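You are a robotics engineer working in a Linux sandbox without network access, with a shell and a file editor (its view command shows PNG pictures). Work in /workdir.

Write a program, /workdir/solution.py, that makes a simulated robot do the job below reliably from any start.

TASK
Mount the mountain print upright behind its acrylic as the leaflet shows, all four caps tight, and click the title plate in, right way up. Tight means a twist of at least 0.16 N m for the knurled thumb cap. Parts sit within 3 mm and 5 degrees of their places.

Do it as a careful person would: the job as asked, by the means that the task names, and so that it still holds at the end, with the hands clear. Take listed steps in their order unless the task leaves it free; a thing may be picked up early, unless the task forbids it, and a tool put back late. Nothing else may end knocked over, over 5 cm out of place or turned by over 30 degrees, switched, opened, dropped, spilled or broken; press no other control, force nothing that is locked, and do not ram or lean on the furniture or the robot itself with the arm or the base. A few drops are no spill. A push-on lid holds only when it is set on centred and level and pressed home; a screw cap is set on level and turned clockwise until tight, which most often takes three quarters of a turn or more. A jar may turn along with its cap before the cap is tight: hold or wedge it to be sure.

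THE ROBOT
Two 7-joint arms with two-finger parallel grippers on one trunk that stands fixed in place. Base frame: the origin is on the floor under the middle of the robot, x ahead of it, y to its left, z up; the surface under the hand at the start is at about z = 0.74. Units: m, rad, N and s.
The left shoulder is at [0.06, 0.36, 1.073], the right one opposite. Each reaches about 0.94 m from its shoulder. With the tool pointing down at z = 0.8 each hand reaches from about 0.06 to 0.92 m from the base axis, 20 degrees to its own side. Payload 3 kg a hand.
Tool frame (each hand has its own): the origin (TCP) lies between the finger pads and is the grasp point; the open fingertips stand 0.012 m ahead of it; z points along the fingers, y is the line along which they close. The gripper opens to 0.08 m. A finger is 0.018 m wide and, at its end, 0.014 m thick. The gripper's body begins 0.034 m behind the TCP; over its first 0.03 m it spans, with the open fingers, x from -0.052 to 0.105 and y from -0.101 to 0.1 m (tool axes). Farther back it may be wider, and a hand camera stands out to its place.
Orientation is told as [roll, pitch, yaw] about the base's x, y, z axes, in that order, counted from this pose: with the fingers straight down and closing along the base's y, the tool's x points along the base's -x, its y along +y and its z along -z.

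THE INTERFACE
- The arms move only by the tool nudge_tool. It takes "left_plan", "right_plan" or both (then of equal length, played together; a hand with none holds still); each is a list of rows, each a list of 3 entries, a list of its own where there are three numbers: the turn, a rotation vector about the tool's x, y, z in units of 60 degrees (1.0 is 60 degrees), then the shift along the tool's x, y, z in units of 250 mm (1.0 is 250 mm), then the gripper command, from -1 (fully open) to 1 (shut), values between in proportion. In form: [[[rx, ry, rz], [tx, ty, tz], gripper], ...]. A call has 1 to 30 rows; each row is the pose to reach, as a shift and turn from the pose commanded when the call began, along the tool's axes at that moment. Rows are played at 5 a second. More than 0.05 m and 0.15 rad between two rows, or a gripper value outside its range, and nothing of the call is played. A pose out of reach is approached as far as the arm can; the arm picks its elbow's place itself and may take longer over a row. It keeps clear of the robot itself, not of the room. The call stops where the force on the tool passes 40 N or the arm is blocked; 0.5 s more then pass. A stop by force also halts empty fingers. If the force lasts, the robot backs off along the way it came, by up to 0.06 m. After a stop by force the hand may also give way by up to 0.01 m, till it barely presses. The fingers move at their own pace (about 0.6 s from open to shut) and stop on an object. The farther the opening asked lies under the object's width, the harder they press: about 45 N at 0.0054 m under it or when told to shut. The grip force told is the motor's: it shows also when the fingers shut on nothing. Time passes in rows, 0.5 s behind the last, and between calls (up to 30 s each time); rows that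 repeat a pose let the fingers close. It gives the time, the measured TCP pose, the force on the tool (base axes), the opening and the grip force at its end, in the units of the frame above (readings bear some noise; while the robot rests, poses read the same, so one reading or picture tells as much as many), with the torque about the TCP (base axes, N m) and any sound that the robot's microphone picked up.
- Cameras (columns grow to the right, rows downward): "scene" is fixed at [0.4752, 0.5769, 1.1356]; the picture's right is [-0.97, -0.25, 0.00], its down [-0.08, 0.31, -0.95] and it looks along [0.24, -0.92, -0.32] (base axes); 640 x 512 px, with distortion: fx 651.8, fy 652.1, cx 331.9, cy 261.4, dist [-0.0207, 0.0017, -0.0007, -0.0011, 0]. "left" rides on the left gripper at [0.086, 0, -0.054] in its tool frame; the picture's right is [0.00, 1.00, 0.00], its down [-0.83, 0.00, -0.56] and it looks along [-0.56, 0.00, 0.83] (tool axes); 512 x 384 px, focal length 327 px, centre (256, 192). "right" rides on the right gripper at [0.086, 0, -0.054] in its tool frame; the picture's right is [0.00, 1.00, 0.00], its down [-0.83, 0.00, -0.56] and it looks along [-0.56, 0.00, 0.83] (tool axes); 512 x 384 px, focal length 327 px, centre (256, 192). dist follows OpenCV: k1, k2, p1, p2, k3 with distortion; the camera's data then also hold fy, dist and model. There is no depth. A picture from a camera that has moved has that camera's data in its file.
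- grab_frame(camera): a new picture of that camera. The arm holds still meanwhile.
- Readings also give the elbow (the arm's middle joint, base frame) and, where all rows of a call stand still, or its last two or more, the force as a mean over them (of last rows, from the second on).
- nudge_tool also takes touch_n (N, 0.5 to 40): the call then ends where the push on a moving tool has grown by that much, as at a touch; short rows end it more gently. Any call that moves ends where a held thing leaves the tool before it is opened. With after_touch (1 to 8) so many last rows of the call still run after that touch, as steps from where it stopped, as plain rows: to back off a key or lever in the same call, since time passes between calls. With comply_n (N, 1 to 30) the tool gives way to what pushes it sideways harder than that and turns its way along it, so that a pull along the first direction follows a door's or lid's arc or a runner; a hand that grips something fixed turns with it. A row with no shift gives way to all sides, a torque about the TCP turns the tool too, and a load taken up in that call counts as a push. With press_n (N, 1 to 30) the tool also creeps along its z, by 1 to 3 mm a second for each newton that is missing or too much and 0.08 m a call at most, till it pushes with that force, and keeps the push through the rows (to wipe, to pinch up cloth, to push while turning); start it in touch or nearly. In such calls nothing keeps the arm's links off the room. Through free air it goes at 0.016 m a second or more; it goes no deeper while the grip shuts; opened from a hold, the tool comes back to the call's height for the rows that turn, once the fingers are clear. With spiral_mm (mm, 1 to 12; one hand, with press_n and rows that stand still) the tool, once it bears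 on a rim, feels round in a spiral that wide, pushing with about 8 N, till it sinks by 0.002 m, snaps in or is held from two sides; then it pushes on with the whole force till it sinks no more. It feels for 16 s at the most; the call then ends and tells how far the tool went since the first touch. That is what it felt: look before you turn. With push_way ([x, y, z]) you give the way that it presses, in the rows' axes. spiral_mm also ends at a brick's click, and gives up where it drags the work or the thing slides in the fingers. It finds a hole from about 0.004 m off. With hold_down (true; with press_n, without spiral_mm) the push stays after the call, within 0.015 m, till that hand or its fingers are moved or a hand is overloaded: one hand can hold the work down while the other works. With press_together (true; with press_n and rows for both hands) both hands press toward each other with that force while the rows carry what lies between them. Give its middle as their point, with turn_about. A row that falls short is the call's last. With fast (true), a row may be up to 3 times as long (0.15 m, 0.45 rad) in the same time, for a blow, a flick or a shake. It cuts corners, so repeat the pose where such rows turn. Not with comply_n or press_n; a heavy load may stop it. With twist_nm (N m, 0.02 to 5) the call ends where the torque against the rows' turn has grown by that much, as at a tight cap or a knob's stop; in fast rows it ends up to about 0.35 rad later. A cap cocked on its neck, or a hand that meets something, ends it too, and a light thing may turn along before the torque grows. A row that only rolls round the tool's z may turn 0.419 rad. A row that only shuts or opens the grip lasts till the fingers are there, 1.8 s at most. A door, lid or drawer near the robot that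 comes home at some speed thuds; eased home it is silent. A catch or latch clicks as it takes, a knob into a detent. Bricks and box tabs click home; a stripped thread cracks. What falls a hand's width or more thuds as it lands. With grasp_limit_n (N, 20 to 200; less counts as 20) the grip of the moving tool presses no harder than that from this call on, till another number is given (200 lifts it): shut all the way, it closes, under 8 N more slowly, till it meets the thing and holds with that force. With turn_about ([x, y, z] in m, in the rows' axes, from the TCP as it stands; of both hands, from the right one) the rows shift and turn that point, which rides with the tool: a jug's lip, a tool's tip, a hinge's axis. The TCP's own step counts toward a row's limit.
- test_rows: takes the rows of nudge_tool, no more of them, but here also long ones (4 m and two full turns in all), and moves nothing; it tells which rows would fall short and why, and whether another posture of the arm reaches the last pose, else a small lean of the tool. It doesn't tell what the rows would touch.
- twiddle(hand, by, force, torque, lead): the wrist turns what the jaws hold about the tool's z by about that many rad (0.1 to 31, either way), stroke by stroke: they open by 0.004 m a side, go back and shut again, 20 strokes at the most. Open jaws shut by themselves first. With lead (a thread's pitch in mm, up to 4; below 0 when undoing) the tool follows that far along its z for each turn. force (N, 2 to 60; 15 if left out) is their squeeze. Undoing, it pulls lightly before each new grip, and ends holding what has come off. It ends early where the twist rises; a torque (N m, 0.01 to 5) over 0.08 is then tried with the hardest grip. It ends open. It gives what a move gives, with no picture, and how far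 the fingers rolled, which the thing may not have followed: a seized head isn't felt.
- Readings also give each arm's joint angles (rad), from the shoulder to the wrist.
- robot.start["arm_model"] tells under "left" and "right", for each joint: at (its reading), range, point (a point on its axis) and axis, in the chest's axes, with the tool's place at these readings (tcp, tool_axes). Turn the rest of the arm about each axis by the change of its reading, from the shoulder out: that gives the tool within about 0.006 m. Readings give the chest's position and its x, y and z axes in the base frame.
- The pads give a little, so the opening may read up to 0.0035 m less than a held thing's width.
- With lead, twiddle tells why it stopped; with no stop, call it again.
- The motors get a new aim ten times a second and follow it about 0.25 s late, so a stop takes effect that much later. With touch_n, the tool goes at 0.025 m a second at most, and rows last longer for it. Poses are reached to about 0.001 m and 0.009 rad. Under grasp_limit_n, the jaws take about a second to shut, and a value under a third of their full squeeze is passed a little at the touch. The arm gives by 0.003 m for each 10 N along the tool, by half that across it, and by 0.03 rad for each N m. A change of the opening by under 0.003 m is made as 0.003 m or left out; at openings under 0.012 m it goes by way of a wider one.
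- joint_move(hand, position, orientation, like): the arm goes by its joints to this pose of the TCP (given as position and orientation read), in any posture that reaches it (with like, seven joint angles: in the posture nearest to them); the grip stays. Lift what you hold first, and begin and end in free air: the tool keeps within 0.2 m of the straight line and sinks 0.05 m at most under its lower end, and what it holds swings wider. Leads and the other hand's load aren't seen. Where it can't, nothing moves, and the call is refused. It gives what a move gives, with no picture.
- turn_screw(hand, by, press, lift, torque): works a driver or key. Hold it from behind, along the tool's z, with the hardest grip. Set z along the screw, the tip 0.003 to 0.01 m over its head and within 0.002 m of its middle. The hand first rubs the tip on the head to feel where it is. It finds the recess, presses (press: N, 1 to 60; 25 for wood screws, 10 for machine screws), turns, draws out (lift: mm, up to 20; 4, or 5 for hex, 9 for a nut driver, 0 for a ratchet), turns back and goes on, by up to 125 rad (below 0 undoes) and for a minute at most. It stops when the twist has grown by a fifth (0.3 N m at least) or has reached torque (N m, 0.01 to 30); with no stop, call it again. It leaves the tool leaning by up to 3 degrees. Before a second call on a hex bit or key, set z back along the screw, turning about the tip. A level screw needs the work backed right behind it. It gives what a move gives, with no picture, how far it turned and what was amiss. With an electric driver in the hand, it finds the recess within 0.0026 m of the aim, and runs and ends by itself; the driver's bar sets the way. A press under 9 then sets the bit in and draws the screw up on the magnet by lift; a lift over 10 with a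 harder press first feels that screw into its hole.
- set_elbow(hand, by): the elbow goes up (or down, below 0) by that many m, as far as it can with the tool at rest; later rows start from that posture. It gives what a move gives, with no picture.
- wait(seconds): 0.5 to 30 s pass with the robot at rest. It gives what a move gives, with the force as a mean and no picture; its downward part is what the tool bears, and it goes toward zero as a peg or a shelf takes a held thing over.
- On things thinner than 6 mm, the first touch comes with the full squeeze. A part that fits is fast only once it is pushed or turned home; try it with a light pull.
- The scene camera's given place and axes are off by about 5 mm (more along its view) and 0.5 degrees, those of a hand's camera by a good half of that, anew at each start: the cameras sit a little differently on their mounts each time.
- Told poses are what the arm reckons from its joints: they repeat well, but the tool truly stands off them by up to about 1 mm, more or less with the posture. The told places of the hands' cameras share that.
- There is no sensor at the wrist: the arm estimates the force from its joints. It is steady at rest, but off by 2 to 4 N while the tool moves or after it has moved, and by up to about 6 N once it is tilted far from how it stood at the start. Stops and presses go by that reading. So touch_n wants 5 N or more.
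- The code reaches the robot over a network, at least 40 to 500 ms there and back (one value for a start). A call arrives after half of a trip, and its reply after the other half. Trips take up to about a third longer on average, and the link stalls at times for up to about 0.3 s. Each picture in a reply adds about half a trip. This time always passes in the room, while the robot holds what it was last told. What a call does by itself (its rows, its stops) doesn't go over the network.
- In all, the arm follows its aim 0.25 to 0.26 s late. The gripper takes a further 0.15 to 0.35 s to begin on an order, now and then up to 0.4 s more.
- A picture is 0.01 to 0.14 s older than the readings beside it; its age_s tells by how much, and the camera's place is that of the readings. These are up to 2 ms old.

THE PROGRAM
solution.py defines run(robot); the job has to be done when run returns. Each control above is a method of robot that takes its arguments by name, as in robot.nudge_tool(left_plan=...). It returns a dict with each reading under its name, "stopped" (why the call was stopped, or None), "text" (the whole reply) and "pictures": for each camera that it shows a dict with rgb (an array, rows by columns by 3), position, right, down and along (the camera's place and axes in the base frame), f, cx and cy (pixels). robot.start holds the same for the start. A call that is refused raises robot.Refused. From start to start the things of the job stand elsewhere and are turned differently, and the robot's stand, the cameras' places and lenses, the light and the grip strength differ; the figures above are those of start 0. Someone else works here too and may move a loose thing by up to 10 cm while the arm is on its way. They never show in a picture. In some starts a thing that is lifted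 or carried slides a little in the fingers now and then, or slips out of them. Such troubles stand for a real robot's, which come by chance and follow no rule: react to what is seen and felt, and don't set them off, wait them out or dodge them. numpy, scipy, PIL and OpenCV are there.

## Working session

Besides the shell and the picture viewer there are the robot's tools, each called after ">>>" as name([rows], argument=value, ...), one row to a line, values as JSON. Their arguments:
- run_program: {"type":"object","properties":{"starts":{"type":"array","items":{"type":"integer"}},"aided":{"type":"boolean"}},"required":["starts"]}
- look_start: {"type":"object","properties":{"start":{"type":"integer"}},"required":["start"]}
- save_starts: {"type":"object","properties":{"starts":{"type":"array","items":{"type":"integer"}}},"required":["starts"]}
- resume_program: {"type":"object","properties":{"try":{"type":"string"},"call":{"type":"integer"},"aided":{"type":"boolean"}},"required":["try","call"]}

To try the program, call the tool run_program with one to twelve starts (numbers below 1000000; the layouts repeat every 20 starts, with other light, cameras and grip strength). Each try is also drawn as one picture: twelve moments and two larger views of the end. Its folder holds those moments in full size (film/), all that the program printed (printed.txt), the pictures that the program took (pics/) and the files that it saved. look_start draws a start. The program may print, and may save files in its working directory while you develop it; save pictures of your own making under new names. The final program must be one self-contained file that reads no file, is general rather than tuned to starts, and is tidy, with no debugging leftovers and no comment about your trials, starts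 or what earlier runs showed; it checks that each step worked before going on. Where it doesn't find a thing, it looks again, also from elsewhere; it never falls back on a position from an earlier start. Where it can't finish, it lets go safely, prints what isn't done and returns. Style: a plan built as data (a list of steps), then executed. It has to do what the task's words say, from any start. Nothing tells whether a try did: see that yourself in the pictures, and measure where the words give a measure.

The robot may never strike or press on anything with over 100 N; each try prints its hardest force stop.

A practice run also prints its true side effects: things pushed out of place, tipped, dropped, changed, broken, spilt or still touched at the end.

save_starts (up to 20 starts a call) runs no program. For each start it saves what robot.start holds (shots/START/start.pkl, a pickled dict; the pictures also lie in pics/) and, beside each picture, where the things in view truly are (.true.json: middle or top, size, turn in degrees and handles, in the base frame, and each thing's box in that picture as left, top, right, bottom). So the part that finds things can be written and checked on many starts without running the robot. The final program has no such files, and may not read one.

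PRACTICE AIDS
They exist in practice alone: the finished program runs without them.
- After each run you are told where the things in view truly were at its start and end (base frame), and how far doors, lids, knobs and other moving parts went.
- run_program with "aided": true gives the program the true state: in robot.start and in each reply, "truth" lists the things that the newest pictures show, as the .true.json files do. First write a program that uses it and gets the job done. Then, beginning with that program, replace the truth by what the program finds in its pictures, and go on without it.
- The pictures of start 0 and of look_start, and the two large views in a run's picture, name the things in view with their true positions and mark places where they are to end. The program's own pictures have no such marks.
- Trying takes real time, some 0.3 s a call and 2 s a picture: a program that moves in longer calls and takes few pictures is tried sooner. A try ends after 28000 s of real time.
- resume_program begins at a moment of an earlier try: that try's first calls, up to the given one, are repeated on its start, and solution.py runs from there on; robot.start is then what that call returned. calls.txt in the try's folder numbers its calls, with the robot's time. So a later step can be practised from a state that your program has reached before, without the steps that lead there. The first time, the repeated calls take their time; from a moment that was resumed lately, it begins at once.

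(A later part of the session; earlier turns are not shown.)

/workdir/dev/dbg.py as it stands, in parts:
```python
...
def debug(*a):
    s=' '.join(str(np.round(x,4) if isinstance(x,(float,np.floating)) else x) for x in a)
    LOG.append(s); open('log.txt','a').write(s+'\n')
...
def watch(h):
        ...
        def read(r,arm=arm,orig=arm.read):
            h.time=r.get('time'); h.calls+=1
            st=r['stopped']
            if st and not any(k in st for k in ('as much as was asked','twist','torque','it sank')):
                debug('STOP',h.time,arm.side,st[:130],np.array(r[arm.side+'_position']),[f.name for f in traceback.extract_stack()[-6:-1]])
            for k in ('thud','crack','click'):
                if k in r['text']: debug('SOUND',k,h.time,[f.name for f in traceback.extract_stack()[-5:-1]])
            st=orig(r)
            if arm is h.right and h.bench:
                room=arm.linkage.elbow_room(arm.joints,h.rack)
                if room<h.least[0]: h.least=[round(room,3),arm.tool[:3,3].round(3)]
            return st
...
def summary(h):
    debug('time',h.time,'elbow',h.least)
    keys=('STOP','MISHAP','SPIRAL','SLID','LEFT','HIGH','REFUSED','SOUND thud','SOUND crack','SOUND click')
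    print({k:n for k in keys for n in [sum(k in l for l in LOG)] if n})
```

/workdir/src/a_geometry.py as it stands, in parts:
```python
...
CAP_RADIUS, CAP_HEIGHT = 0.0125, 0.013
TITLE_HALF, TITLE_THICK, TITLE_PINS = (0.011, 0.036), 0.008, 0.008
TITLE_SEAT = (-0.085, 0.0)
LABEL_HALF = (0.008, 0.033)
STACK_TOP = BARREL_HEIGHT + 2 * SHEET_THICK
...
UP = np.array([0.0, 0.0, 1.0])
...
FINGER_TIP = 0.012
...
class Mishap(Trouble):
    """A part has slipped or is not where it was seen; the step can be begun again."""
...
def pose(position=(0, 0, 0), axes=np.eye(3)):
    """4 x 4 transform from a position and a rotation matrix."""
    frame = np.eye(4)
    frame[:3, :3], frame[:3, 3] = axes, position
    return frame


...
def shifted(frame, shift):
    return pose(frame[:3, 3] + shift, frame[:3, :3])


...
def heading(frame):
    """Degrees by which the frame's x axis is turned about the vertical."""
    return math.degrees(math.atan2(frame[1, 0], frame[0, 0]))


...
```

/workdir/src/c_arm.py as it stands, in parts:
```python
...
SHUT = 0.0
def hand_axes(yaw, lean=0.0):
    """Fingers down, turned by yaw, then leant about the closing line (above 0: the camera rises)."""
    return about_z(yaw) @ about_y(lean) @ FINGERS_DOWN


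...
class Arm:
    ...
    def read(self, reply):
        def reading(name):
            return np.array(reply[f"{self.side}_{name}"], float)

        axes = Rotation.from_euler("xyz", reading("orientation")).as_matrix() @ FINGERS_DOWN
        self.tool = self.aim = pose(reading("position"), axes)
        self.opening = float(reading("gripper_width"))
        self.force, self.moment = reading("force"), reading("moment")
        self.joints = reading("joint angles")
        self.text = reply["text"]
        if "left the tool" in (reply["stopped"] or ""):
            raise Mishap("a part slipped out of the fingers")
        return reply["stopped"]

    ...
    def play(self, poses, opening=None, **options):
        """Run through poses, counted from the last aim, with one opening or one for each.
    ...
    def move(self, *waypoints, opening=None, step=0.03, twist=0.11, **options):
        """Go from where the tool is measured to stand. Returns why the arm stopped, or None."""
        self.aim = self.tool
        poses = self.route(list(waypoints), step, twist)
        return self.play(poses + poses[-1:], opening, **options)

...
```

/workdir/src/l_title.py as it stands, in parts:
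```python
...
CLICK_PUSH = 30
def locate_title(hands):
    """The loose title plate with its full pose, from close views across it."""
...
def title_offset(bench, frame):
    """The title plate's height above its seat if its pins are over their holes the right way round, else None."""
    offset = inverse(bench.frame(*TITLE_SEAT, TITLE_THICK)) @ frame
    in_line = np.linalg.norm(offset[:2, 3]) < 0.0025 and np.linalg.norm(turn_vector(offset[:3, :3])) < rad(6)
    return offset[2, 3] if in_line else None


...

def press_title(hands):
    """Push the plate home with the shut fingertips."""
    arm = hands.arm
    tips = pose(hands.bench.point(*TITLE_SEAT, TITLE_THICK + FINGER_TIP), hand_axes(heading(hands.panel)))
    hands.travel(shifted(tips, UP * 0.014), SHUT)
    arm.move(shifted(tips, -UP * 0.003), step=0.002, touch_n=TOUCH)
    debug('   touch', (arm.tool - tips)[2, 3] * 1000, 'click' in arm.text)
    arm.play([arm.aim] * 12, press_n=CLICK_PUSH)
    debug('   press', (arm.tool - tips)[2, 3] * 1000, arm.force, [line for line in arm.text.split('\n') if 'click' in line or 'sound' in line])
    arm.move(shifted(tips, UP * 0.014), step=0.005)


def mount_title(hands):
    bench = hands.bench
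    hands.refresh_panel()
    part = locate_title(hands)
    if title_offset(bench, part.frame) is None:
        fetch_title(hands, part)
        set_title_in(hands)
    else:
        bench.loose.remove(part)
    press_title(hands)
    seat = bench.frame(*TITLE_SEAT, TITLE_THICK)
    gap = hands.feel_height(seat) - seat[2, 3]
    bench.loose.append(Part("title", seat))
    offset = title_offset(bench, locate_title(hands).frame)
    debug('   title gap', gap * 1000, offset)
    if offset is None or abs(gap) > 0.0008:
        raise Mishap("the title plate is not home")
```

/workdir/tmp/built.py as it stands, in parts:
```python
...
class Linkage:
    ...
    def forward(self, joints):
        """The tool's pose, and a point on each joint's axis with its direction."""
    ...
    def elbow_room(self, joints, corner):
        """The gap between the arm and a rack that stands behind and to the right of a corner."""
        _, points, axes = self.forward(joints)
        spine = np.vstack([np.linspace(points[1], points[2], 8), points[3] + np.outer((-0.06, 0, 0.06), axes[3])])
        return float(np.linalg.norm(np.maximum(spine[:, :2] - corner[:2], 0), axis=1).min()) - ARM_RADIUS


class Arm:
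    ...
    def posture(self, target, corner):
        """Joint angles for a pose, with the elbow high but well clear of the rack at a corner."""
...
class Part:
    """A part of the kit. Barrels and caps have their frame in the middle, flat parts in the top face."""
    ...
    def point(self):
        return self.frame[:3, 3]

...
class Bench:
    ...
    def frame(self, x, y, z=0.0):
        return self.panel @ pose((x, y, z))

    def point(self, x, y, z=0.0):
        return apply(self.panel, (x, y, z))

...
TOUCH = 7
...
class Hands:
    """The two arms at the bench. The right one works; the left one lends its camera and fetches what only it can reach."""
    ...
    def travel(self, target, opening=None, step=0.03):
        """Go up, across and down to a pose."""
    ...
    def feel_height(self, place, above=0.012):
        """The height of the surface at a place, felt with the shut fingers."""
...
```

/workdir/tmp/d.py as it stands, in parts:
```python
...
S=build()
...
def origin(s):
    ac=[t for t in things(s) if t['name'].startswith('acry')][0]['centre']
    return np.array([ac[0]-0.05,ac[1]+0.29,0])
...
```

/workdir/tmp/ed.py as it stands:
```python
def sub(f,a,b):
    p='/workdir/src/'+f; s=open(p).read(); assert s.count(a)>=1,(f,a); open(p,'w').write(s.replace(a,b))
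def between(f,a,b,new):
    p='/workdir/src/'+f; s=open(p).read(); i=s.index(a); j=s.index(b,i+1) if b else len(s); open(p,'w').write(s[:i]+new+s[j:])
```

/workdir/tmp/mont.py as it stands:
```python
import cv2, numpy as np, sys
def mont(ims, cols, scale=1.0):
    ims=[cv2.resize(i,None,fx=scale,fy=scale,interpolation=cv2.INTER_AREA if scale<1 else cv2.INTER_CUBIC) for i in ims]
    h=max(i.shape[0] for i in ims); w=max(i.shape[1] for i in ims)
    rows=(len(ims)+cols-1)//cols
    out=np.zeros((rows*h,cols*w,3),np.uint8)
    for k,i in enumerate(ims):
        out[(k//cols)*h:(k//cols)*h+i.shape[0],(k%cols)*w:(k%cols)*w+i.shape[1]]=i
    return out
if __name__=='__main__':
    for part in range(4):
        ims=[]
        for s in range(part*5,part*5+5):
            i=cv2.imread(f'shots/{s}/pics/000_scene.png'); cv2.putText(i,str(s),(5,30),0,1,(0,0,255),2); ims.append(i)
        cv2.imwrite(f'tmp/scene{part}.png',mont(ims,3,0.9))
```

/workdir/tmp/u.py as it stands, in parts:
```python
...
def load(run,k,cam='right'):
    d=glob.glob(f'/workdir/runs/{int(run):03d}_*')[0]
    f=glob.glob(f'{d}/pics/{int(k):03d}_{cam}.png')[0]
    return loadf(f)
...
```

```bash
cd /workdir; cat tmp/ed.py; cat tmp/v.py; cat tmp/d.py; ls runs | tail -5; ls runs/027_start7; grep -n "heard\|snap" -r runs/027_start7/*.txt | head
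```

```text
def sub(f,a,b):
    p='/workdir/src/'+f; s=open(p).read(); assert s.count(a)>=1,(f,a); open(p,'w').write(s.replace(a,b))
def between(f,a,b,new):
    p='/workdir/src/'+f; s=open(p).read(); i=s.index(a); j=s.index(b,i+1) if b else len(s); open(p,'w').write(s[:i]+new+s[j:])
import cv2,sys,glob,os
from mont import mont
# usage: v.py run cols scale rot cam [ids or a:b index slice]  env CROP=x0,y0,x1,y1
rs=sys.argv[1].split("_"); run=glob.glob(f"/workdir/runs/{int(rs[0]):03d}_"+("start"+rs[1] if len(rs)>1 else "*"))[0]; cols=int(sys.argv[2]); sc=float(sys.argv[3]); ro=int(sys.argv[4]); cam=sys.argv[5]
fs=sorted(glob.glob(f'{run}/pics/*_{cam}.png' if cam!='any' else f'{run}/pics/*.png'),key=lambda f:int(os.path.basename(f).split('_')[0]))
sel=[]
for a in sys.argv[6:]:
    if ':' in a:
        x=[int(v) if v else None for v in a.split(':')]; sel+=fs[slice(*x)]
    else: sel+=[f for f in fs if int(os.path.basename(f).split('_')[0])==int(a)]
ims=[]
for f in sel:
    i=cv2.imread(f)
    if ro and 'scene' not in f: i=cv2.rotate(i,cv2.ROTATE_180)
    if os.environ.get('CROP'):
        x0,y0,x1,y1=map(int,os.environ['CROP'].split(',')); i=i[y0:y1,x0:x1].copy()
    cv2.putText(i,os.path.basename(f)[:-4],(3,12),0,0.4,(0,0,255),1); ims.append(i)
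cv2.imwrite('/workdir/tmp/a.png',mont(ims,cols,sc))
import sys,glob,json,os,numpy as np,cv2,types
from mont import mont
np.set_printoptions(precision=4,suppress=True,linewidth=200)
def build(parts=None):
    fs=sorted(glob.glob('/workdir/src/*.py'))
    src=''.join(open(f).read() for f in fs)
    open('/workdir/tmp/built.py','w').write(src)
    m=types.ModuleType('S'); exec(compile(src,'/workdir/tmp/built.py','exec'),m.__dict__); return m
S=build()
def pic(f):
    j=json.load(open(f[:-4]+'.json')); j['rgb']=cv2.imread(f)[:,:,::-1].copy(); return j
def pics(run,start,cam='right'):
    fs=sorted(glob.glob(f'/workdir/runs/{run:03d}_start{start}/pics/*_{cam}.png'),key=lambda f:int(os.path.basename(f).split('_')[0]))
    return [pic(f) for f in fs]
def things(s):
    seen={}
    for c in ['scene','left','right']:
        for t in json.load(open(f'/workdir/shots/{s%20}/pics/000_{c}.true.json'))['things']: seen[(t['name'],tuple(t['centre']))]=t
    return list(seen.values())
def origin(s):
    ac=[t for t in things(s) if t['name'].startswith('acry')][0]['centre']
    return np.array([ac[0]-0.05,ac[1]+0.29,0])
def draw(v,items,sc=2,box=None):
    im=cv2.resize(np.clip(v.rgb[:,:,::-1],0,255).astype(np.uint8),None,fx=sc,fy=sc,interpolation=cv2.INTER_CUBIC)
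    allp=[]
    for frame,fn in items:
        ol=fn(S.apply(S.inverse(frame),v.camera[:3,3])); px=v.project(S.apply(frame,ol[:,:3])); allp.append(px)
        for p,ok in zip(px,v.shows(px)):
            if ok: cv2.circle(im,tuple(np.rint((p+0.5)*sc-0.5).astype(int)),1,(0,0,255),-1)
    if box:
        c=np.clip(np.vstack(allp).mean(0),box,[512-box,384-box]).astype(int)
        im=im[(c[1]-box)*sc:(c[1]+box)*sc,(c[0]-box)*sc:(c[0]+box)*sc]
    return im
def calibrated(run,s,sl=slice(8,None)):
    m=S.Mount(); V=[S.View(p,m,0.08) for p in pics(run,s)]
    C=V[sl]
    if s==0: C=C[:-1]
    P=S.pose(origin(s)+[0.02,0,0.766])
    told=[S.inverse(v.told) for v in C]
    x,q=S.solve(C,lambda x,i:S.inverse(S.varied(np.eye(4),x[:6]))@told[i]@S.varied(P,x[6:]),[.004]*3+[.008]*3+[.01]*3+[0,0,.03],S.panel_outline,(14,8,4,3,2,2))
    m.error=S.varied(np.eye(4),x[:6])
    return V,S.varied(P,x[6:]),q
def runviews(run,s,cam='right',m=None):
    m=m or S.Mount(); P=pics(run,s,cam); return [S.View(p,m,0.08) for p in P]
def names(run,start,cam='right'):
    return [int(os.path.basename(f).split('_')[0]) for f in sorted(glob.glob(f'/workdir/runs/{run:03d}_start{start}/pics/*_{cam}.png'),key=lambda f:int(os.path.basename(f).split('_')[0]))]
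def recal(run,s):
    V=runviews(run,s); k=0 if names(run,s)[0] else 1
    P,hue=S.find_panel(V[k])
    for n in range(1,6): P,q=S.calibrate(V[k+1:k+1+n],P,[.008]*3+[0,0,.03])
    return V,P,q
023_start7
024_start7
025_start7
026_start7
027_start7
calls.txt
film
film.png
log.txt
printed.txt
solution.py
runs/027_start7/printed.txt:1:mid 11.5:0 10.4:-1 10.2:1 10.2:1 10.2:3 10.1:6 10.0:8 10.0:8 10.0:11 9.9:13 9.9:15 9.9:15 10.0:17 9.2:18 [('heard', 'snap')] 9.1:19 9.1:21 9.1:21 9.1:24 9.1:26 9.1:28 9.1:28 9.0:31 9.0:33 9.0:35 None
```

```bash
cd /workdir; export PYTHONPATH=$PYTHONPATH:tmp; cat > tmp/e.py <<'EOF'
from ed import *
sub('a_geometry.py','TITLE_HALF, TITLE_THICK, TITLE_PINS = (0.011, 0.036), 0.008, 0.008','TITLE_HALF, TITLE_HEIGHT, TITLE_PINS = (0.011, 0.036), 0.0099, 0.007')
sub('a_geometry.py','LABEL_HALF = (0.008, 0.033)','LABEL_HALF, LABEL_RISE = (0.008, 0.033), 0.0007')
import glob,os
for f in glob.glob('/workdir/src/*.py'):
    s=open(f).read(); open(f,'w').write(s.replace('TITLE_THICK','TITLE_HEIGHT'))
sub('c_arm.py','        self.text = reply["text"]\n','        self.heard = reply.get("heard") or ""\n')
sub('l_title.py','TITLE_HEIGHT + 0.002)','TITLE_HEIGHT + 0.0013)')
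between('l_title.py','def press_title','def mount_title','''def press_title(hands):
    """Push the plate home with the shut fingertips. Returns whether it was heard to snap in."""
    arm = hands.arm
    tips = pose(hands.bench.point(*TITLE_SEAT, TITLE_HEIGHT + FINGER_TIP), hand_axes(heading(hands.panel)))
    hands.travel(shifted(tips, UP * 0.014), SHUT)
    arm.move(shifted(tips, -UP * 0.003), step=0.002, touch_n=TOUCH)
    heard = arm.heard
    debug('   touch', (arm.tool - tips)[2, 3] * 1000, arm.heard)
    arm.play([arm.aim] * 12, press_n=CLICK_PUSH)
    heard += arm.heard
    debug('   press', (arm.tool - tips)[2, 3] * 1000, arm.force, arm.heard)
    arm.move(shifted(tips, UP * 0.014), step=0.005)
    return "snap" in heard


''')
between('l_title.py','    press_title(hands)\n',None,'''    snapped = press_title(hands)
    seat = bench.frame(*TITLE_SEAT, TITLE_HEIGHT)
    gap = hands.feel_height(seat) + LABEL_RISE - seat[2, 3]
    bench.loose.append(Part("title", seat))
    offset = title_offset(bench, locate_title(hands).frame)
    debug('   title gap', gap * 1000, offset, snapped)
    if offset is None or gap > (0.0012 if snapped else 0.0004):
        raise Mishap("the title plate is not home")


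''')
EOF
python tmp/e.py
sed -i "s/for k in ('thud','crack','click'):/for k in ([r['heard']] if r.get('heard') else []):/; s/if k in r\['text'\]: debug('SOUND'/debug('SOUND'/; s/'SOUND thud','SOUND crack','SOUND click'/'SOUND'/" dev/dbg.py; grep -n SOUND dev/dbg.py; ./mk.sh full; python -c "import solution"
```

```text
23:                debug('SOUND',k,h.time,[f.name for f in traceback.extract_stack()[-5:-1]])
32:    keys=('STOP','MISHAP','SPIRAL','SLID','LEFT','HIGH','REFUSED','SOUND')
```

>>> run_program(starts=[1,3,6,9])

```text
start 1: the program ran to its end; ended at 7 s after 3 calls; force stops 0; side effects: none; picture: runs/028_start1/film.png
truly, at the start (base frame, m): spacer barrel middle [0.66, 0.006, 0.759], turned 166.0 degrees; spacer barrel middle [0.675, -0.18, 0.759], turned 75.0 degrees; spacer barrel middle [0.654, -0.123, 0.759], turned -143.0 degrees; spacer barrel middle [0.77, -0.141, 0.759], turned -4.0 degrees; mountain print middle [0.755, -0.037, 0.775], turned -90.0 degrees; acrylic cover middle [0.755, -0.617, 0.775], turned -90.0 degrees; knurled thumb cap middle [0.595, -0.527, 0.755], turned -90.0 degrees; knurled thumb cap middle [0.614, -0.59, 0.755], turned -152.0 degrees; knurled thumb cap middle [0.595, -0.647, 0.755], turned -90.0 degrees; knurled thumb cap middle [0.595, -0.707, 0.755], turned -90.0 degrees; title plate middle [0.585, -0.426, 0.757], turned 87.0 degrees; standoff job board middle [0.705, -0.327, 0.757], turned -90.0 degrees
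truly, at the end (base frame, m): spacer barrel middle [0.66, 0.006, 0.759], turned 166.0 degrees; spacer barrel middle [0.675, -0.18, 0.759], turned 75.0 degrees; spacer barrel middle [0.654, -0.123, 0.759], turned -143.0 degrees; spacer barrel middle [0.77, -0.141, 0.759], turned -4.0 degrees; mountain print middle [0.755, -0.037, 0.775], turned -90.0 degrees; acrylic cover middle [0.755, -0.617, 0.775], turned -90.0 degrees; knurled thumb cap middle [0.595, -0.527, 0.755], turned -90.0 degrees; knurled thumb cap middle [0.614, -0.59, 0.755], turned -152.0 degrees; knurled thumb cap middle [0.595, -0.647, 0.755], turned -90.0 degrees; knurled thumb cap middle [0.595, -0.707, 0.755], turned -90.0 degrees; title plate middle [0.585, -0.426, 0.757], turned 87.0 degrees; standoff job board middle [0.705, -0.327, 0.757], turned -90.0 degrees; studded oak panel middle [0.725, -0.327, 0.775], turned -90.0 degrees
Stopped, as the right arm was stopped: stopped (right hand): the arm was blocked; the commanded pose is now the measured one. Not done: find the panel; set up the left camera; find the parts; put a barrel on the top left stud; put a barrel on the top right stud; put a barrel on the bottom left stud; put a barrel on the bottom right stud; lay the print on the barrels; lay the acrylic on the print; screw a cap tight on the top left stud; screw a cap tight on the top right stud; screw a cap tight on the bottom left stud; screw a cap tight on the bottom right stud; click the title plate in.
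{'STOP': 1}

start 3: the program ran to its end; ended at 7 s after 3 calls; force stops 0; side effects: none; picture: runs/028_start3/film.png
truly, at the start (base frame, m): spacer barrel middle [0.605, -0.146, 0.759], turned -11.0 degrees; spacer barrel middle [0.799, -0.048, 0.759], turned -57.0 degrees; spacer barrel middle [0.519, -0.216, 0.759], turned 47.0 degrees; spacer barrel middle [0.714, 0.07, 0.759], turned 41.0 degrees; mountain print middle [0.705, -0.037, 0.775], turned -90.0 degrees; acrylic cover middle [0.705, -0.617, 0.775], turned -90.0 degrees; knurled thumb cap middle [0.554, -0.528, 0.755], turned 0.0 degrees; knurled thumb cap middle [0.545, -0.587, 0.755], turned -90.0 degrees; knurled thumb cap middle [0.545, -0.647, 0.755], turned -90.0 degrees; knurled thumb cap middle [0.545, -0.707, 0.755], turned -90.0 degrees; title plate middle [0.524, -0.454, 0.757], turned 66.0 degrees; standoff job board middle [0.655, -0.327, 0.757], turned -90.0 degrees; studded oak panel middle [0.675, -0.327, 0.775], turned -90.0 degrees
truly, at the end (base frame, m): spacer barrel middle [0.605, -0.146, 0.759], turned -11.0 degrees; spacer barrel middle [0.799, -0.048, 0.759], turned -57.0 degrees; spacer barrel middle [0.519, -0.216, 0.759], turned 47.0 degrees; spacer barrel middle [0.714, 0.07, 0.759], turned 41.0 degrees; mountain print middle [0.705, -0.037, 0.775], turned -90.0 degrees; acrylic cover middle [0.705, -0.617, 0.775], turned -90.0 degrees; knurled thumb cap middle [0.554, -0.528, 0.755], turned 0.0 degrees; knurled thumb cap middle [0.545, -0.587, 0.755], turned -90.0 degrees; knurled thumb cap middle [0.545, -0.647, 0.755], turned -90.0 degrees; knurled thumb cap middle [0.545, -0.707, 0.755], turned -90.0 degrees; title plate middle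 [0.524, -0.454, 0.757], turned 66.0 degrees; studded oak panel middle [0.675, -0.327, 0.775], turned -90.0 degrees; standoff job board middle [0.655, -0.327, 0.757], turned -90.0 degrees
Stopped, as the right arm was stopped: stopped (right hand): the arm was blocked; the commanded pose is now the measured one. Not done: find the panel; set up the left camera; find the parts; put a barrel on the top left stud; put a barrel on the top right stud; put a barrel on the bottom left stud; put a barrel on the bottom right stud; lay the print on the barrels; lay the acrylic on the print; screw a cap tight on the top left stud; screw a cap tight on the top right stud; screw a cap tight on the bottom left stud; screw a cap tight on the bottom right stud; click the title plate in.
{'STOP': 1}

start 6: the program ran to its end; ended at 1488 s after 550 calls; force stops 0; side effects: none; picture: runs/028_start6/film.png
truly, at the start (base frame, m): spacer barrel middle [0.618, -0.025, 0.759], turned -23.0 degrees; spacer barrel middle [0.71, 0.026, 0.759], turned 15.0 degrees; spacer barrel middle [0.572, -0.113, 0.759], turned 109.0 degrees; spacer barrel middle [0.529, -0.3, 0.759], turned 59.0 degrees; mountain print middle [0.705, -0.087, 0.775], turned -90.0 degrees; acrylic cover middle [0.705, -0.667, 0.775], turned -90.0 degrees; knurled thumb cap middle [0.545, -0.577, 0.755], turned -90.0 degrees; knurled thumb cap middle [0.533, -0.649, 0.755], turned -14.0 degrees; knurled thumb cap middle [0.545, -0.697, 0.755], turned -90.0 degrees; knurled thumb cap middle [0.545, -0.757, 0.755], turned -90.0 degrees; title plate middle [0.52, -0.377, 0.759], turned -90.0 degrees; standoff job board middle [0.655, -0.377, 0.757], turned -90.0 degrees
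truly, at the end (base frame, m): spacer barrel middle [0.632, -0.298, 0.777], turned -53.0 degrees; spacer barrel middle [0.631, -0.458, 0.777], turned -22.0 degrees; spacer barrel middle [0.751, -0.298, 0.777], turned 69.0 degrees; mountain print middle [0.692, -0.377, 0.788], turned -90.0 degrees; acrylic cover middle [0.692, -0.377, 0.791], turned -90.0 degrees; knurled thumb cap middle [0.752, -0.297, 0.799], turned -67.0 degrees; knurled thumb cap middle [0.752, -0.457, 0.799], turned 6.0 degrees; knurled thumb cap middle [0.632, -0.298, 0.799], turned -53.0 degrees; knurled thumb cap middle [0.632, -0.458, 0.799], turned -70.0 degrees; title plate middle [0.587, -0.378, 0.768], turned -90.0 degrees; studded oak panel middle [0.672, -0.378, 0.775], turned -90.0 degrees; standoff job board middle [0.652, -0.377, 0.757], turned -90.0 degrees
The frame is assembled.
{'STOP': 6, 'SLID': 1, 'SOUND': 1}

start 9: the program ran to its end; ended at 1831 s after 575 calls; force stops 0; side effects: none; picture: runs/028_start9/film.png
truly, at the start (base frame, m): spacer barrel middle [0.641, -0.211, 0.759], turned 136.0 degrees; spacer barrel middle [0.48, -0.142, 0.75], turned 85.0 degrees; spacer barrel middle [0.644, 0.036, 0.759], turned -146.0 degrees; spacer barrel middle [0.617, -0.049, 0.759], turned 69.0 degrees; mountain print middle [0.705, -0.087, 0.775], turned -90.0 degrees; acrylic cover middle [0.705, -0.667, 0.775], turned -90.0 degrees; knurled thumb cap middle [0.53, -0.582, 0.755], turned -22.0 degrees; knurled thumb cap middle [0.545, -0.637, 0.755], turned -90.0 degrees; knurled thumb cap middle [0.531, -0.685, 0.755], turned 85.0 degrees; knurled thumb cap middle [0.542, -0.745, 0.755], turned 173.0 degrees; title plate middle [0.508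, -0.403, 0.759], turned 129.0 degrees; standoff job board middle [0.655, -0.377, 0.757], turned -90.0 degrees; studded oak panel middle [0.675, -0.377, 0.775], turned -90.0 degrees
truly, at the end (base frame, m): spacer barrel middle [0.751, -0.296, 0.777], turned 119.0 degrees; spacer barrel middle [0.632, -0.458, 0.777], turned 170.0 degrees; spacer barrel middle [0.631, -0.297, 0.777], turned 39.0 degrees; mountain print middle [0.692, -0.376, 0.788], turned -90.0 degrees; acrylic cover middle [0.692, -0.376, 0.791], turned -90.0 degrees; knurled thumb cap middle [0.751, -0.297, 0.799], turned -2.0 degrees; knurled thumb cap middle [0.752, -0.457, 0.799], turned -81.0 degrees; knurled thumb cap middle [0.631, -0.297, 0.799], turned 120.0 degrees; knurled thumb cap middle [0.632, -0.457, 0.799], turned -166.0 degrees; title plate middle [0.587, -0.377, 0.768], turned -90.0 degrees; studded oak panel middle [0.672, -0.377, 0.775], turned -90.0 degrees; standoff job board middle [0.652, -0.377, 0.757], turned -90.0 degrees
The frame is assembled.
{'STOP': 8, 'SPIRAL': 1, 'SOUND': 1}
```

```bash
cd /workdir; for s in 1 3; do cat runs/028_start$s/log.txt; cut -c1-400 runs/028_start$s/calls.txt; done; python - <<'EOF'
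import pickle,numpy as np
for s in range(20):
    d=pickle.load(open(f'/workdir/shots/{s}/start.pkl','rb'))
    print(s,np.round(d['left_position'],2),np.round(d['left_orientation'],1),np.round(d['right_position'],2),np.round(d['right_orientation'],1))
EOF
```

```text
## find the panel 0
STOP 4.5 right stopped (right hand): the arm was blocked; the commanded pose is now the measured one [ 0.48  -0.4    1.067] ['run', 'carry_out', 'find_bench', 'travel', 'swing_to']
time 7.1 elbow [1, None]
1 2.5 s joint_move
2 4.5 s joint_move
3 7.1 s joint_move
## find the panel 0
STOP 4.3 right stopped (right hand): the arm was blocked; the commanded pose is now the measured one [ 0.451 -0.396  1.074] ['run', 'carry_out', 'find_bench', 'travel', 'swing_to']
time 6.5 elbow [1, None]
1 2.3 s joint_move
2 4.3 s joint_move
3 6.5 s joint_move
0 [ 0.55 -0.03  1.02] [-0. -0.  0.] [ 0.46 -0.52  1.07] [0. 0. 0.]
1 [ 0.52 -0.01  1.1 ] [0. 0. 0.] [ 0.42 -0.42  1.08] [0. 0. 0.]
2 [ 0.48 -0.04  1.04] [ 0. -0.  0.] [ 0.42 -0.39  0.99] [0. 0. 0.]
3 [ 0.48 -0.02  1.09] [0. 0. 0.] [ 0.39 -0.42  1.06] [ 0. -0. -0.]
4 [0.41 0.04 1.07] [0. 0. 0.] [ 0.38 -0.45  1.09] [0. 0. 0.]
5 [ 0.41 -0.04  1.07] [0. 0. 0.] [ 0.37 -0.38  1.06] [ 0.  0. -0.]
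6 [ 0.48 -0.05  1.03] [0. 0. 0.] [ 0.35 -0.42  1.07] [0. 0. 0.]
7 [ 0.48 -0.07  1.05] [0. 0. 0.] [ 0.4  -0.54  1.09] [0. 0. 0.]
8 [ 0.48 -0.05  0.99] [0. 0. 0.] [ 0.48 -0.49  1.03] [-0.  0.  0.]
9 [ 0.54 -0.    1.08] [-0. -0.  0.] [ 0.43 -0.53  1.08] [0. 0. 0.]
10 [ 0.41 -0.06  1.07] [0. 0. 0.] [ 0.31 -0.43  1.09] [0. 0. 0.]
11 [ 0.57 -0.01  1.03] [-0.  0.  0.] [ 0.44 -0.51  1.03] [0. 0. 0.]
12 [ 0.62 -0.01  1.07] [0. 0. 0.] [ 0.43 -0.34  1.1 ] [-0.  0.  0.]
13 [ 0.57 -0.11  1.05] [0. 0. 0.] [ 0.41 -0.46  1.02] [0. 0. 0.]
14 [0.41 0.04 1.08] [-0.  0.  0.] [ 0.39 -0.47  1.08] [-0.  0.  0.]
15 [ 0.49 -0.01  1.07] [0. 0. 0.] [ 0.39 -0.48  1.02] [0. 0. 0.]
16 [0.52 0.03 0.99] [0. 0. 0.] [ 0.48 -0.44  1.03] [0. 0. 0.]
17 [ 0.52 -0.03  1.05] [-0.  0.  0.] [ 0.39 -0.41  1.05] [ 0. -0.  0.]
18 [ 0.58 -0.    1.08] [0. 0. 0.] [ 0.44 -0.51  1.  ] [ 0. -0.  0.]
19 [ 0.59 -0.02  1.02] [0. 0. 0.] [ 0.26 -0.73  1.14] [-0.  0.  0.]
```

```bash
cd /workdir; cut -c1-260 runs/028_start6/log.txt
```

```text
## find the panel 0
## set up the left camera 38.3
left [0.875 0.873 0.937]
## find the parts 50.7
## put a barrel on the top left stud 79.1
   seen 1.1 0.18
barrel [-0.145  0.077 -0.008] True
   sight [-0.015 -0.177  0.   ] 1.0
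   in hand [-0.826  0.141 -1.58 ] 0.2 0.92
   stud [ 0.506 -0.159] 0.66
   down [ 0.104 -0.13  -0.203]
   seen 1.4 0.92
## put a barrel on the top right stud 129.4
   seen 1.0 0.25
barrel [-0.102  0.264 -0.008] True
   sight [0.413 0.094 0.   ] 1.0
   in hand [ 0.142  0.131 -1.482] 0.3 0.98
   stud [ 0.401 -0.032] 0.68
   down [ 0.328 -0.125 -0.097]
   seen 0.6 0.94
## put a barrel on the bottom left stud 178.2
   seen 0.9 0.15
barrel [-0.056  0.352 -0.008] True
   sight [-0.42   0.056  0.   ] 1.0
   in hand [-0.983  0.115 -1.468] 0.1 0.99
   stud [0.367 0.199] 0.94
   down [ 0.532  0.217 -0.399]
   seen 1.4 0.97
## put a barrel on the bottom right stud 225.5
   seen 1.0 0.18
barrel [ 0.036  0.403 -0.008] True
   sight [-0.287  0.149  0.   ] 1.0
   in hand [-0.887  0.081 -1.658] 0.1 1.0
   SLID
   stud [-0.225 -0.178] 0.91
   down [ 0.626 -0.232  0.158]
   seen 0.7 0.9
## lay the print on the barrels 280.8
refresh [-0.652 -0.315] -0.16 0.9
shut 62 None 0.0304 0.0353
raised None 0.0026 [-0.1  0.6 -0.1]
in hand [ 1.139  0.451 -1.441] [0.08  0.467 1.541] 0.725
rooms [0.008 0.008 0.009 0.009 0.006]
## lay the acrylic on the print 370.4
refresh [ 0.214 -0.028] 0.0 0.89
shut 68 None 0.0362 0.0461
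raised None 0.0026 [-1.2 -2.3  0.6]
in hand [ 1.345 -2.933 -1.663] [ 0.014  0.488 -0.438] 0.7368
rooms [0.008 0.009 0.009 0.009 0.002]
## screw a cap tight on the top left stud 463.8
refresh [-0.066  0.091] 0.0 0.9
   gap -4.8
   sight [-0.272 -0.148  0.   ] 0.88
   in hand [-0.99   0.067 -1.043] 1.7 0.89
   down [-0.557 -0.017  1.9  ]
   twiddle None 2.1 1.9
STOP 646.8 right it turns too hard, or the strokes slip, at about 0.31 N m [ 0.754 -0.296  0.81 ] ['run', 'carry_out', 'mount_cap', 'screw_down', 'twiddle']
   twiddle it turns too hard, or the strokes slip, at about 0.31 N m 1.7 1.5
   twist True 4
   twist True 10
   gap 0.1
## screw a cap tight on the top right stud 671.0
refresh [-0.861 -0.377] 0.12 0.9
   gap -4.9
   sight [-0.503  0.512  0.   ] 0.92
   in hand [-0.498 -0.152 -1.645] 2.3 1.0
   down [0.102 0.207 1.9  ]
   twiddle None 1.1 1.1
STOP 852.4 right it turns too hard, or the strokes slip, at about 0.54 N m [ 0.754 -0.456  0.808] ['run', 'carry_out', 'mount_cap', 'screw_down', 'twiddle']
   twiddle it turns too hard, or the strokes slip, at about 0.54 N m -0.2 -0.2
   twist True 8
   twist True 7
   gap -0.1
## screw a cap tight on the bottom left stud 878.1
refresh [-0.398  1.387] -0.01 0.91
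   gap -4.9
   sight [-0.562  0.326  0.   ] 1.0
   in hand [-0.527  0.069 -1.459] 0.2 0.95
   down [ 0.125 -0.616  1.8  ]
   twiddle None 1.1 1.0
STOP 1060.7 right it turns too hard, or the strokes slip, at about 0.40 N m [ 0.634 -0.297  0.808] ['run', 'carry_out', 'mount_cap', 'screw_down', 'twiddle']
   twiddle it turns too hard, or the strokes slip, at about 0.40 N m -0.1 -0.2
   twist True 6
   twist True 2
   gap 0.1
## screw a cap tight on the bottom right stud 1085.8
refresh [-1.139 -0.839] 0.15 0.9
   gap -4.9
   sight [-0.401  0.232  0.   ] 0.96
   in hand [-0.407  0.144 -1.638] 0.1 1.0
   down [0.608 0.015 1.5  ]
   twiddle None 1.7 1.0
STOP 1265.6 right it turns too hard, or the strokes slip, at about 0.34 N m [ 0.632 -0.457  0.809] ['run', 'carry_out', 'mount_cap', 'screw_down', 'twiddle']
   twiddle it turns too hard, or the strokes slip, at about 0.34 N m 1.9 1.2
   twist True 26
STOP 1302.7 right it turns too hard, or the strokes slip, at about 0.37 N m [ 0.631 -0.458  0.811] ['run', 'carry_out', 'mount_cap', 'screw_down', 'twiddle']
   twiddle it turns too hard, or the strokes slip, at about 0.37 N m 2.2 2.7
   twist True 30
STOP 1374.2 right it turns too hard, or the strokes slip, at about 0.35 N m [ 0.631 -0.457  0.813] ['run', 'carry_out', 'mount_cap', 'screw_down', 'twiddle']
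   twiddle it turns too hard, or the strokes slip, at about 0.35 N m 4.0 4.6
   twist True 2
   twist True 4
   gap 0.0
## click the title plate in 1398.0
refresh [-0.894 -0.654] -0.15 0.93
title 0.9512 -0.9351 [0.76, 0.76]
title at [-0.153  0.001  0.   ] 0 0
   sight [-0.397 -0.04   0.   ] 1.0
   in hand [-0.245 -0.    -1.499] 0.4 1.0
   down [ 0.14  -0.211  0.518] [-1.7  1.3  1.8]
   touch 0.4 
SOUND snap 1459.8 ['carry_out', 'mount_title', 'press_title', 'play']
   press -1.3 [-9.8  1.1 29.6] snap
title 1.0 -0.9314 [0.8, 0.73]
title at [-0.084  0.     0.009] 0 0
   title gap -0.2 -0.0005 True
time 1487.6 elbow [0.054, array([ 0.632, -0.667,  0.882])]
```

View /workdir/runs/028_start1/film.png

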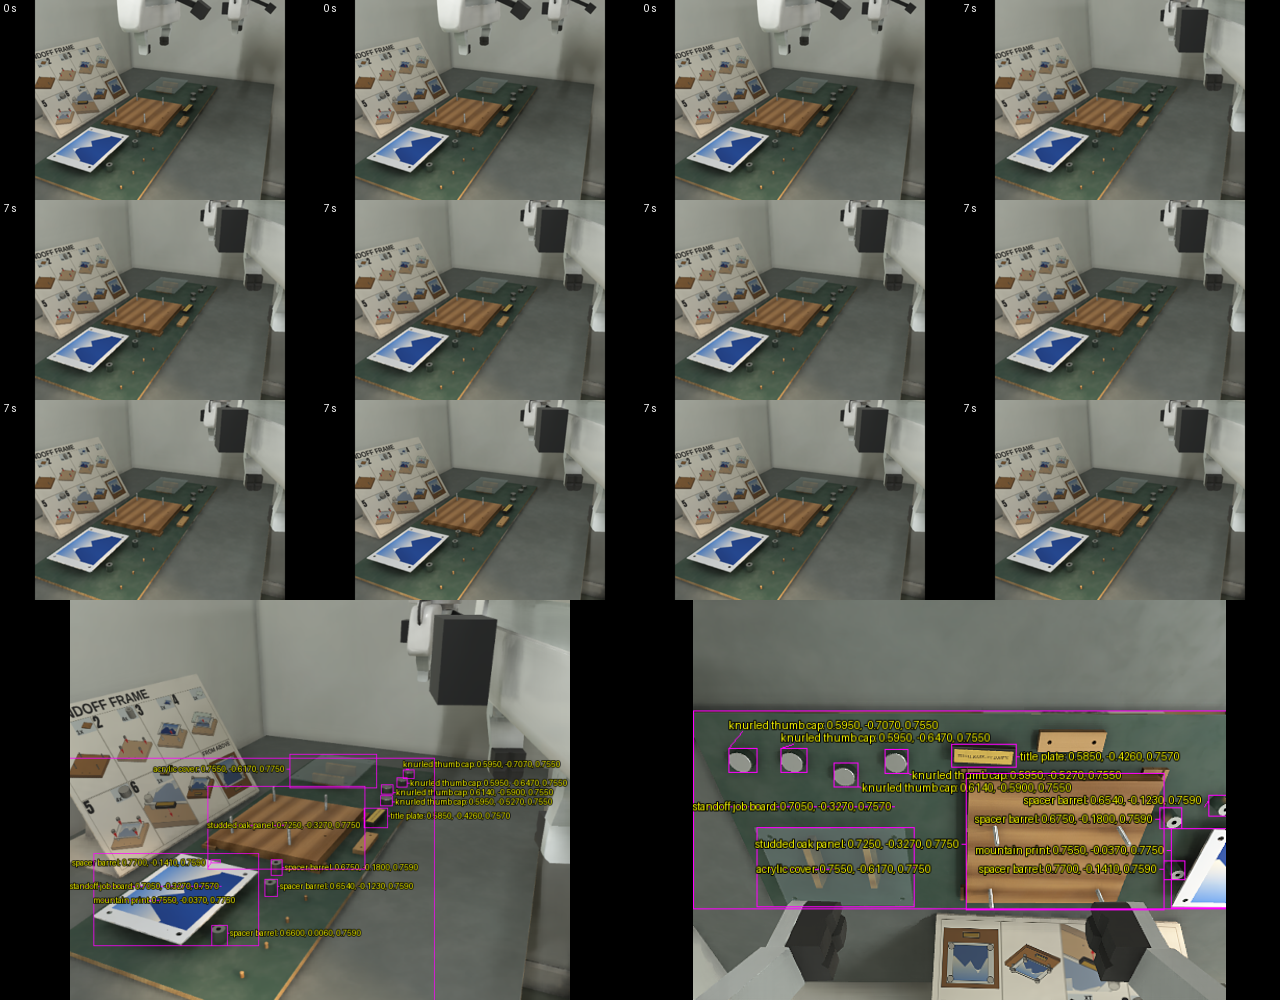

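```bash
cd /workdir; export PYTHONPATH=$PYTHONPATH:tmp; cat > tmp/t.py <<'EOF'
from d import *
import pickle
class R: pass
for s in (1,3,6,9,2,7,12):
    r=R(); r.start=pickle.load(open(f'/workdir/shots/{s}/start.pkl','rb')); r.start.setdefault('stopped',None); r.start.setdefault('text','')
    h=S.Hands(r); a=h.right
    T=S.pose((0.58,-0.36,S.WORK_HEIGHT+0.36),S.hand_axes(0,12))
    j=a.posture(T,h.rack)
    o=origin(s); true=o+[0.02-0.635,-0.218,0]
    print(s,'from',a.joints.round(2),'to',j.round(2),'true corner',true[:2])
    for t in np.linspace(0,1,6):
        q=a.joints+(j-a.joints)*t; f,p,ax=a.linkage.forward(q)
        print('    ',f[:3,3].round(3),'elbow',p[3].round(3),round(a.linkage.elbow_room(q,true),3))
print(a.linkage.limits, a.linkage.points, a.linkage.axes)
EOF
python tmp/t.py
```

```text
1 from [-0.16 -0.57 -0.01  2.61 -0.    1.11 -0.16] to [ 1.46  0.2  -1.55  1.87  0.17  1.48 -0.14] true corner [ 0.09  -0.545]
     [ 0.422 -0.42   1.077] elbow [-0.04  -0.345  1.384] 0.066
     [ 0.455 -0.405  1.074] elbow [ 0.009 -0.395  1.394] 0.016
     [ 0.488 -0.397  1.059] elbow [ 0.067 -0.411  1.396] 0.0
     [ 0.52  -0.393  1.051] elbow [ 0.118 -0.395  1.392] 0.018
     [ 0.552 -0.385  1.068] elbow [ 0.148 -0.356  1.388] 0.064
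     [ 0.58  -0.36   1.127] elbow [ 0.149 -0.306  1.383] 0.11
3 from [-0.24 -0.68  0.04  2.74  0.03  1.08 -0.22] to [ 1.45  0.12 -1.5   1.87  0.11  1.47 -0.09] true corner [ 0.04  -0.545]
     [ 0.386 -0.424  1.057] elbow [-0.07  -0.326  1.371] 0.086
     [ 0.427 -0.402  1.069] elbow [-0.025 -0.391  1.387] 0.02
     [ 0.467 -0.393  1.064] elbow [ 0.037 -0.421  1.393] -0.009
     [ 0.506 -0.389  1.057] elbow [ 0.097 -0.414  1.393] 0.013
     [ 0.546 -0.383  1.071] elbow [ 0.137 -0.378  1.39 ] 0.066
     [ 0.58  -0.36   1.127] elbow [ 0.147 -0.327  1.386] 0.111
6 from [-0.15 -0.82 -0.05  2.78 -0.04  1.19 -0.17] to [ 1.45  0.14 -1.52  1.87  0.13  1.47 -0.11] true corner [ 0.04  -0.595]
     [ 0.353 -0.42   1.073] elbow [-0.115 -0.338  1.348] 0.123
     [ 0.398 -0.4    1.082] elbow [-0.057 -0.409  1.374] 0.053
     [ 0.444 -0.392  1.072] elbow [ 0.018 -0.438  1.388] 0.024
     [ 0.491 -0.39   1.059] elbow [ 0.089 -0.426  1.392] 0.043
     [ 0.538 -0.385  1.069] elbow [ 0.136 -0.382  1.39 ] 0.103
     [ 0.58  -0.36   1.127] elbow [ 0.148 -0.32   1.385] 0.161
9 from [-0.44 -0.43  0.    2.5   0.    1.07 -0.44] to [ 1.39  0.07 -1.42  1.87  0.06  1.47 -0.05] true corner [ 0.04  -0.595]
     [ 0.43  -0.53   1.075] elbow [ 0.009 -0.336  1.395] 0.13
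     [ 0.467 -0.501  1.08 ] elbow [ 0.031 -0.381  1.398] 0.083
     [ 0.501 -0.473  1.076] elbow [ 0.069 -0.404  1.397] 0.06
     [ 0.532 -0.443  1.075] elbow [ 0.109 -0.401  1.393] 0.072
     [ 0.559 -0.407  1.089] elbow [ 0.138 -0.377  1.39 ] 0.108
     [ 0.58  -0.36   1.127] elbow [ 0.147 -0.34   1.387] 0.147
2 from [-0.16 -0.47  0.09  2.77  0.05  0.85 -0.12] to [ 1.45  0.16 -1.53  1.87  0.14  1.48 -0.11] true corner [ 0.09  -0.545]
     [ 0.419 -0.386  0.992] elbow [-0.008 -0.342  1.392] 0.068
     [ 0.455 -0.369  1.009] elbow [ 0.032 -0.384  1.397] 0.026
     [ 0.489 -0.366  1.015] elbow [ 0.08  -0.399  1.397] 0.012
     [ 0.522 -0.371  1.025] elbow [ 0.122 -0.387  1.392] 0.027
     [ 0.554 -0.373  1.058] elbow [ 0.146 -0.357  1.388] 0.064
     [ 0.58  -0.36   1.127] elbow [ 0.148 -0.317  1.384] 0.103
7 from [-0.48 -0.54 -0.01  2.54 -0.    1.14 -0.49] to [ 1.36  0.06 -1.39  1.87  0.05  1.47 -0.04] true corner [ 0.04  -0.545]
     [ 0.395 -0.539  1.093] elbow [-0.021 -0.318  1.387] 0.099
     [ 0.44  -0.511  1.097] elbow [ 0.002 -0.377  1.394] 0.038
     [ 0.481 -0.483  1.09 ] elbow [ 0.046 -0.409  1.396] 0.004
     [ 0.519 -0.451  1.084] elbow [ 0.095 -0.411  1.394] 0.012
     [ 0.553 -0.412  1.092] elbow [ 0.132 -0.385  1.391] 0.056
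     [ 0.58  -0.36   1.127] elbow [ 0.147 -0.343  1.388] 0.102
12 from [ 0.04 -0.56  0.01  2.55  0.    1.15  0.04] to [ 1.46  0.15 -1.52  1.87  0.13  1.47 -0.11] true corner [ 0.14  -0.545]
     [ 0.435 -0.341  1.096] elbow [-0.037 -0.362  1.385] 0.048
     [ 0.464 -0.337  1.093] elbow [ 0.015 -0.4    1.394] 0.01
     [ 0.495 -0.342  1.078] elbow [ 0.07  -0.41   1.395] 0.001
     [ 0.526 -0.352  1.067] elbow [ 0.115 -0.395  1.393] 0.015
     [ 0.555 -0.361  1.078] elbow [ 0.143 -0.362  1.389] 0.048
     [ 0.58  -0.36   1.127] elbow [ 0.148 -0.32   1.385] 0.091
[[-2.8623  2.8623]
 [-1.7279  1.7279]
 [-2.8623  2.8623]
 [ 0.1047  3.0369]
 [-2.8623  2.8623]
 [-0.576   3.1241]
 [-3.6477  2.0769]] [[ 0.0602 -0.3599  1.0729]
 [ 0.0602 -0.3599  1.0729]
 [-0.1065 -0.3658  1.3413]
 [-0.0365 -0.3622  1.3848]
 [ 0.3473 -0.3447  1.3032]
 [ 0.3473 -0.3447  1.3032]
 [ 0.435  -0.3409  1.1961]] [[ 0.      0.      1.    ]
 [-0.0355  0.9994  0.    ]
 [-0.5276 -0.0187  0.8493]
 [-0.0472  0.9989 -0.0073]
 [ 0.9118  0.0401 -0.4086]
 [-0.0447  0.999  -0.0018]
 [-0.0017 -0.0019 -1.    ]]
```

```bash
cd /workdir; ls -la --time-style=full-iso runs/028_start*/calls.txt solution.py; cut -c1-200 runs/028_start9/log.txt | grep -v "sight\|seen\|stud \[" | head -90
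```

```text
-rw-r--r-- 1 agent agent    57 1970-01-01 00:00:00.000000000 +0000 runs/028_start1/calls.txt
-rw-r--r-- 1 agent agent    57 1970-01-01 00:00:00.000000000 +0000 runs/028_start3/calls.txt
-rw-r--r-- 1 agent agent 12574 1970-01-01 00:00:00.000000000 +0000 runs/028_start6/calls.txt
-rw-r--r-- 1 agent agent 13186 1970-01-01 00:00:00.000000000 +0000 runs/028_start9/calls.txt
-rw-r--r-- 1 agent agent 97834 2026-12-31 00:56:55.027571349 +0000 solution.py
## find the panel 0
## set up the left camera 41.7
left [0.83  0.86  0.744]
## find the parts 56.4
## put a barrel on the top left stud 89.0
barrel [-0.033  0.166 -0.008] True
   in hand [-0.123  0.163 -1.331] 0.1 0.97
   down [0.267 0.14  0.1  ]
## put a barrel on the top right stud 143.3
barrel [-0.195  0.235 -0.017] True
   in hand [-0.181  0.086 -1.436] 0.2 0.95
   down [0.361 0.501 0.3  ]
## put a barrel on the bottom left stud 196.6
barrel [-0.057  0.328 -0.008] True
   in hand [-0.234  0.116 -1.465] 0.0 1.0
   down [-0.153 -0.223  0.501]
## put a barrel on the bottom right stud 249.3
barrel [-0.03   0.413 -0.008] True
   in hand [ 0.266  0.143 -1.349] 0.0 1.0
   down [ 0.466 -0.629 -0.8  ]
## lay the print on the barrels 305.2
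refresh [-0.703 -0.079] 0.0 0.94
shut 62 None 0.0296 0.0353
raised None 0.0026 [ 0.8 -0.7  1.7]
in hand [ 0.799 -2.02  -0.898] [0.171 0.322 0.786] 0.7536
rooms [0.008 0.008 0.008 0.009 0.006]
## lay the acrylic on the print 400.4
refresh [ 0.118 -0.112] 0.01 0.93
shut 66 None 0.0359 0.0419
raised None 0.0026 [0.2 0.  1.6]
in hand [ 0.202 -3.406 -1.439] [ 0.027  0.457 -0.628] 0.7302
rooms [0.008 0.008 0.009 0.009 0.001]
## screw a cap tight on the top left stud 496.6
refresh [-0.171  0.255] -0.02 0.93
   gap -5.3
   in hand [-0.957  0.056 -0.991] 1.6 1.0
   down [0.214 0.496 1.5  ]
   twiddle None 1.0 1.0
STOP 679.2 right it turns too hard, or the strokes slip, at about 0.38 N m [ 0.754 -0.296  0.807] ['run', 'carry_out', 'mount_cap', 'screw_down', 'twiddle']
   twiddle it turns too hard, or the strokes slip, at about 0.38 N m -1.0 -1.0
   twist True 28
STOP 708.2 right it turns too hard, or the strokes slip, at about 0.38 N m [ 0.754 -0.296  0.809] ['run', 'carry_out', 'mount_cap', 'screw_down', 'twiddle']
   twiddle it turns too hard, or the strokes slip, at about 0.38 N m 0.7 0.7
   twist True 52
STOP 761.6 right it turns too hard, or the strokes slip, at about 0.34 N m [ 0.754 -0.296  0.81 ] ['run', 'carry_out', 'mount_cap', 'screw_down', 'twiddle']
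   twiddle it turns too hard, or the strokes slip, at about 0.34 N m 1.1 1.6
   twist True 5
   twist True 2
   gap -0.2
## screw a cap tight on the top right stud 788.4
refresh [-1.092 -0.098] 0.03 0.93
   gap -5.3
   in hand [-0.301  0.078 -1.038] 0.2 0.94
   down [ 0.608 -0.264  1.901]
   twiddle None 1.7 1.4
STOP 960.7 right it turns too hard, or the strokes slip, at about 0.36 N m [ 0.753 -0.456  0.808] ['run', 'carry_out', 'mount_cap', 'screw_down', 'twiddle']
   twiddle it turns too hard, or the strokes slip, at about 0.36 N m 0.1 -0.2
   twist True 3
   twist True 7
   gap -0.2
## screw a cap tight on the bottom left stud 987.2
refresh [-1.106 -0.385] -0.06 0.92
   gap -5.1
   in hand [-0.185  0.085 -1.426] 0.2 0.94
   down [ 0.635 -0.41   1.699]
   twiddle None 2.4 2.1
STOP 1181.6 right it turns too hard, or the strokes slip, at about 0.22 N m [ 0.632 -0.296  0.81 ] ['run', 'carry_out', 'mount_cap', 'screw_down', 'twiddle']
   twiddle it turns too hard, or the strokes slip, at about 0.22 N m 2.5 2.2
   twist True 1
   twist False 68
   twiddle None 3.7 4.0
   twiddle None 5.6 5.9
   twiddle None 8.0 8.3
STOP 1429.1 right it turns too hard, or the strokes slip, at about 0.17 N m [ 0.632 -0.295  0.816] ['run', 'carry_out', 'mount_cap', 'screw_down', 'twiddle']
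   twiddle it turns too hard, or the strokes slip, at about 0.17 N m 7.3 7.6
   twist True 2
   twist True 23
STOP 1490.4 right it turns too hard, or the strokes slip, at about 0.18 N m [ 0.632 -0.297  0.815] ['run', 'carry_out', 'mount_cap', 'screw_down', 'twiddle']
   twiddle it turns too hard, or the strokes slip, at about 0.18 N m 6.5 7.1
   twist True 1
   twist True 1
   gap 0.0
## screw a cap tight on the bottom right stud 1518.3
refresh [-0.481 -0.244] 0.34 0.93
   gap -4.9
   in hand [-0.352  0.146 -1.644] 0.2 0.94
   down [ 0.142 -0.054  1.303]
   twiddle None 2.1 1.9
STOP 1693.5 right it turns too hard, or the strokes slip, at about 0.31 N m [ 0.632 -0.456  0.81 ] ['run', 'carry_out', 'mount_cap', 'screw_down', 'twiddle']
   twiddle it turns too hard, or the strokes slip, at about 0.31 N m 2.0 1.8
```

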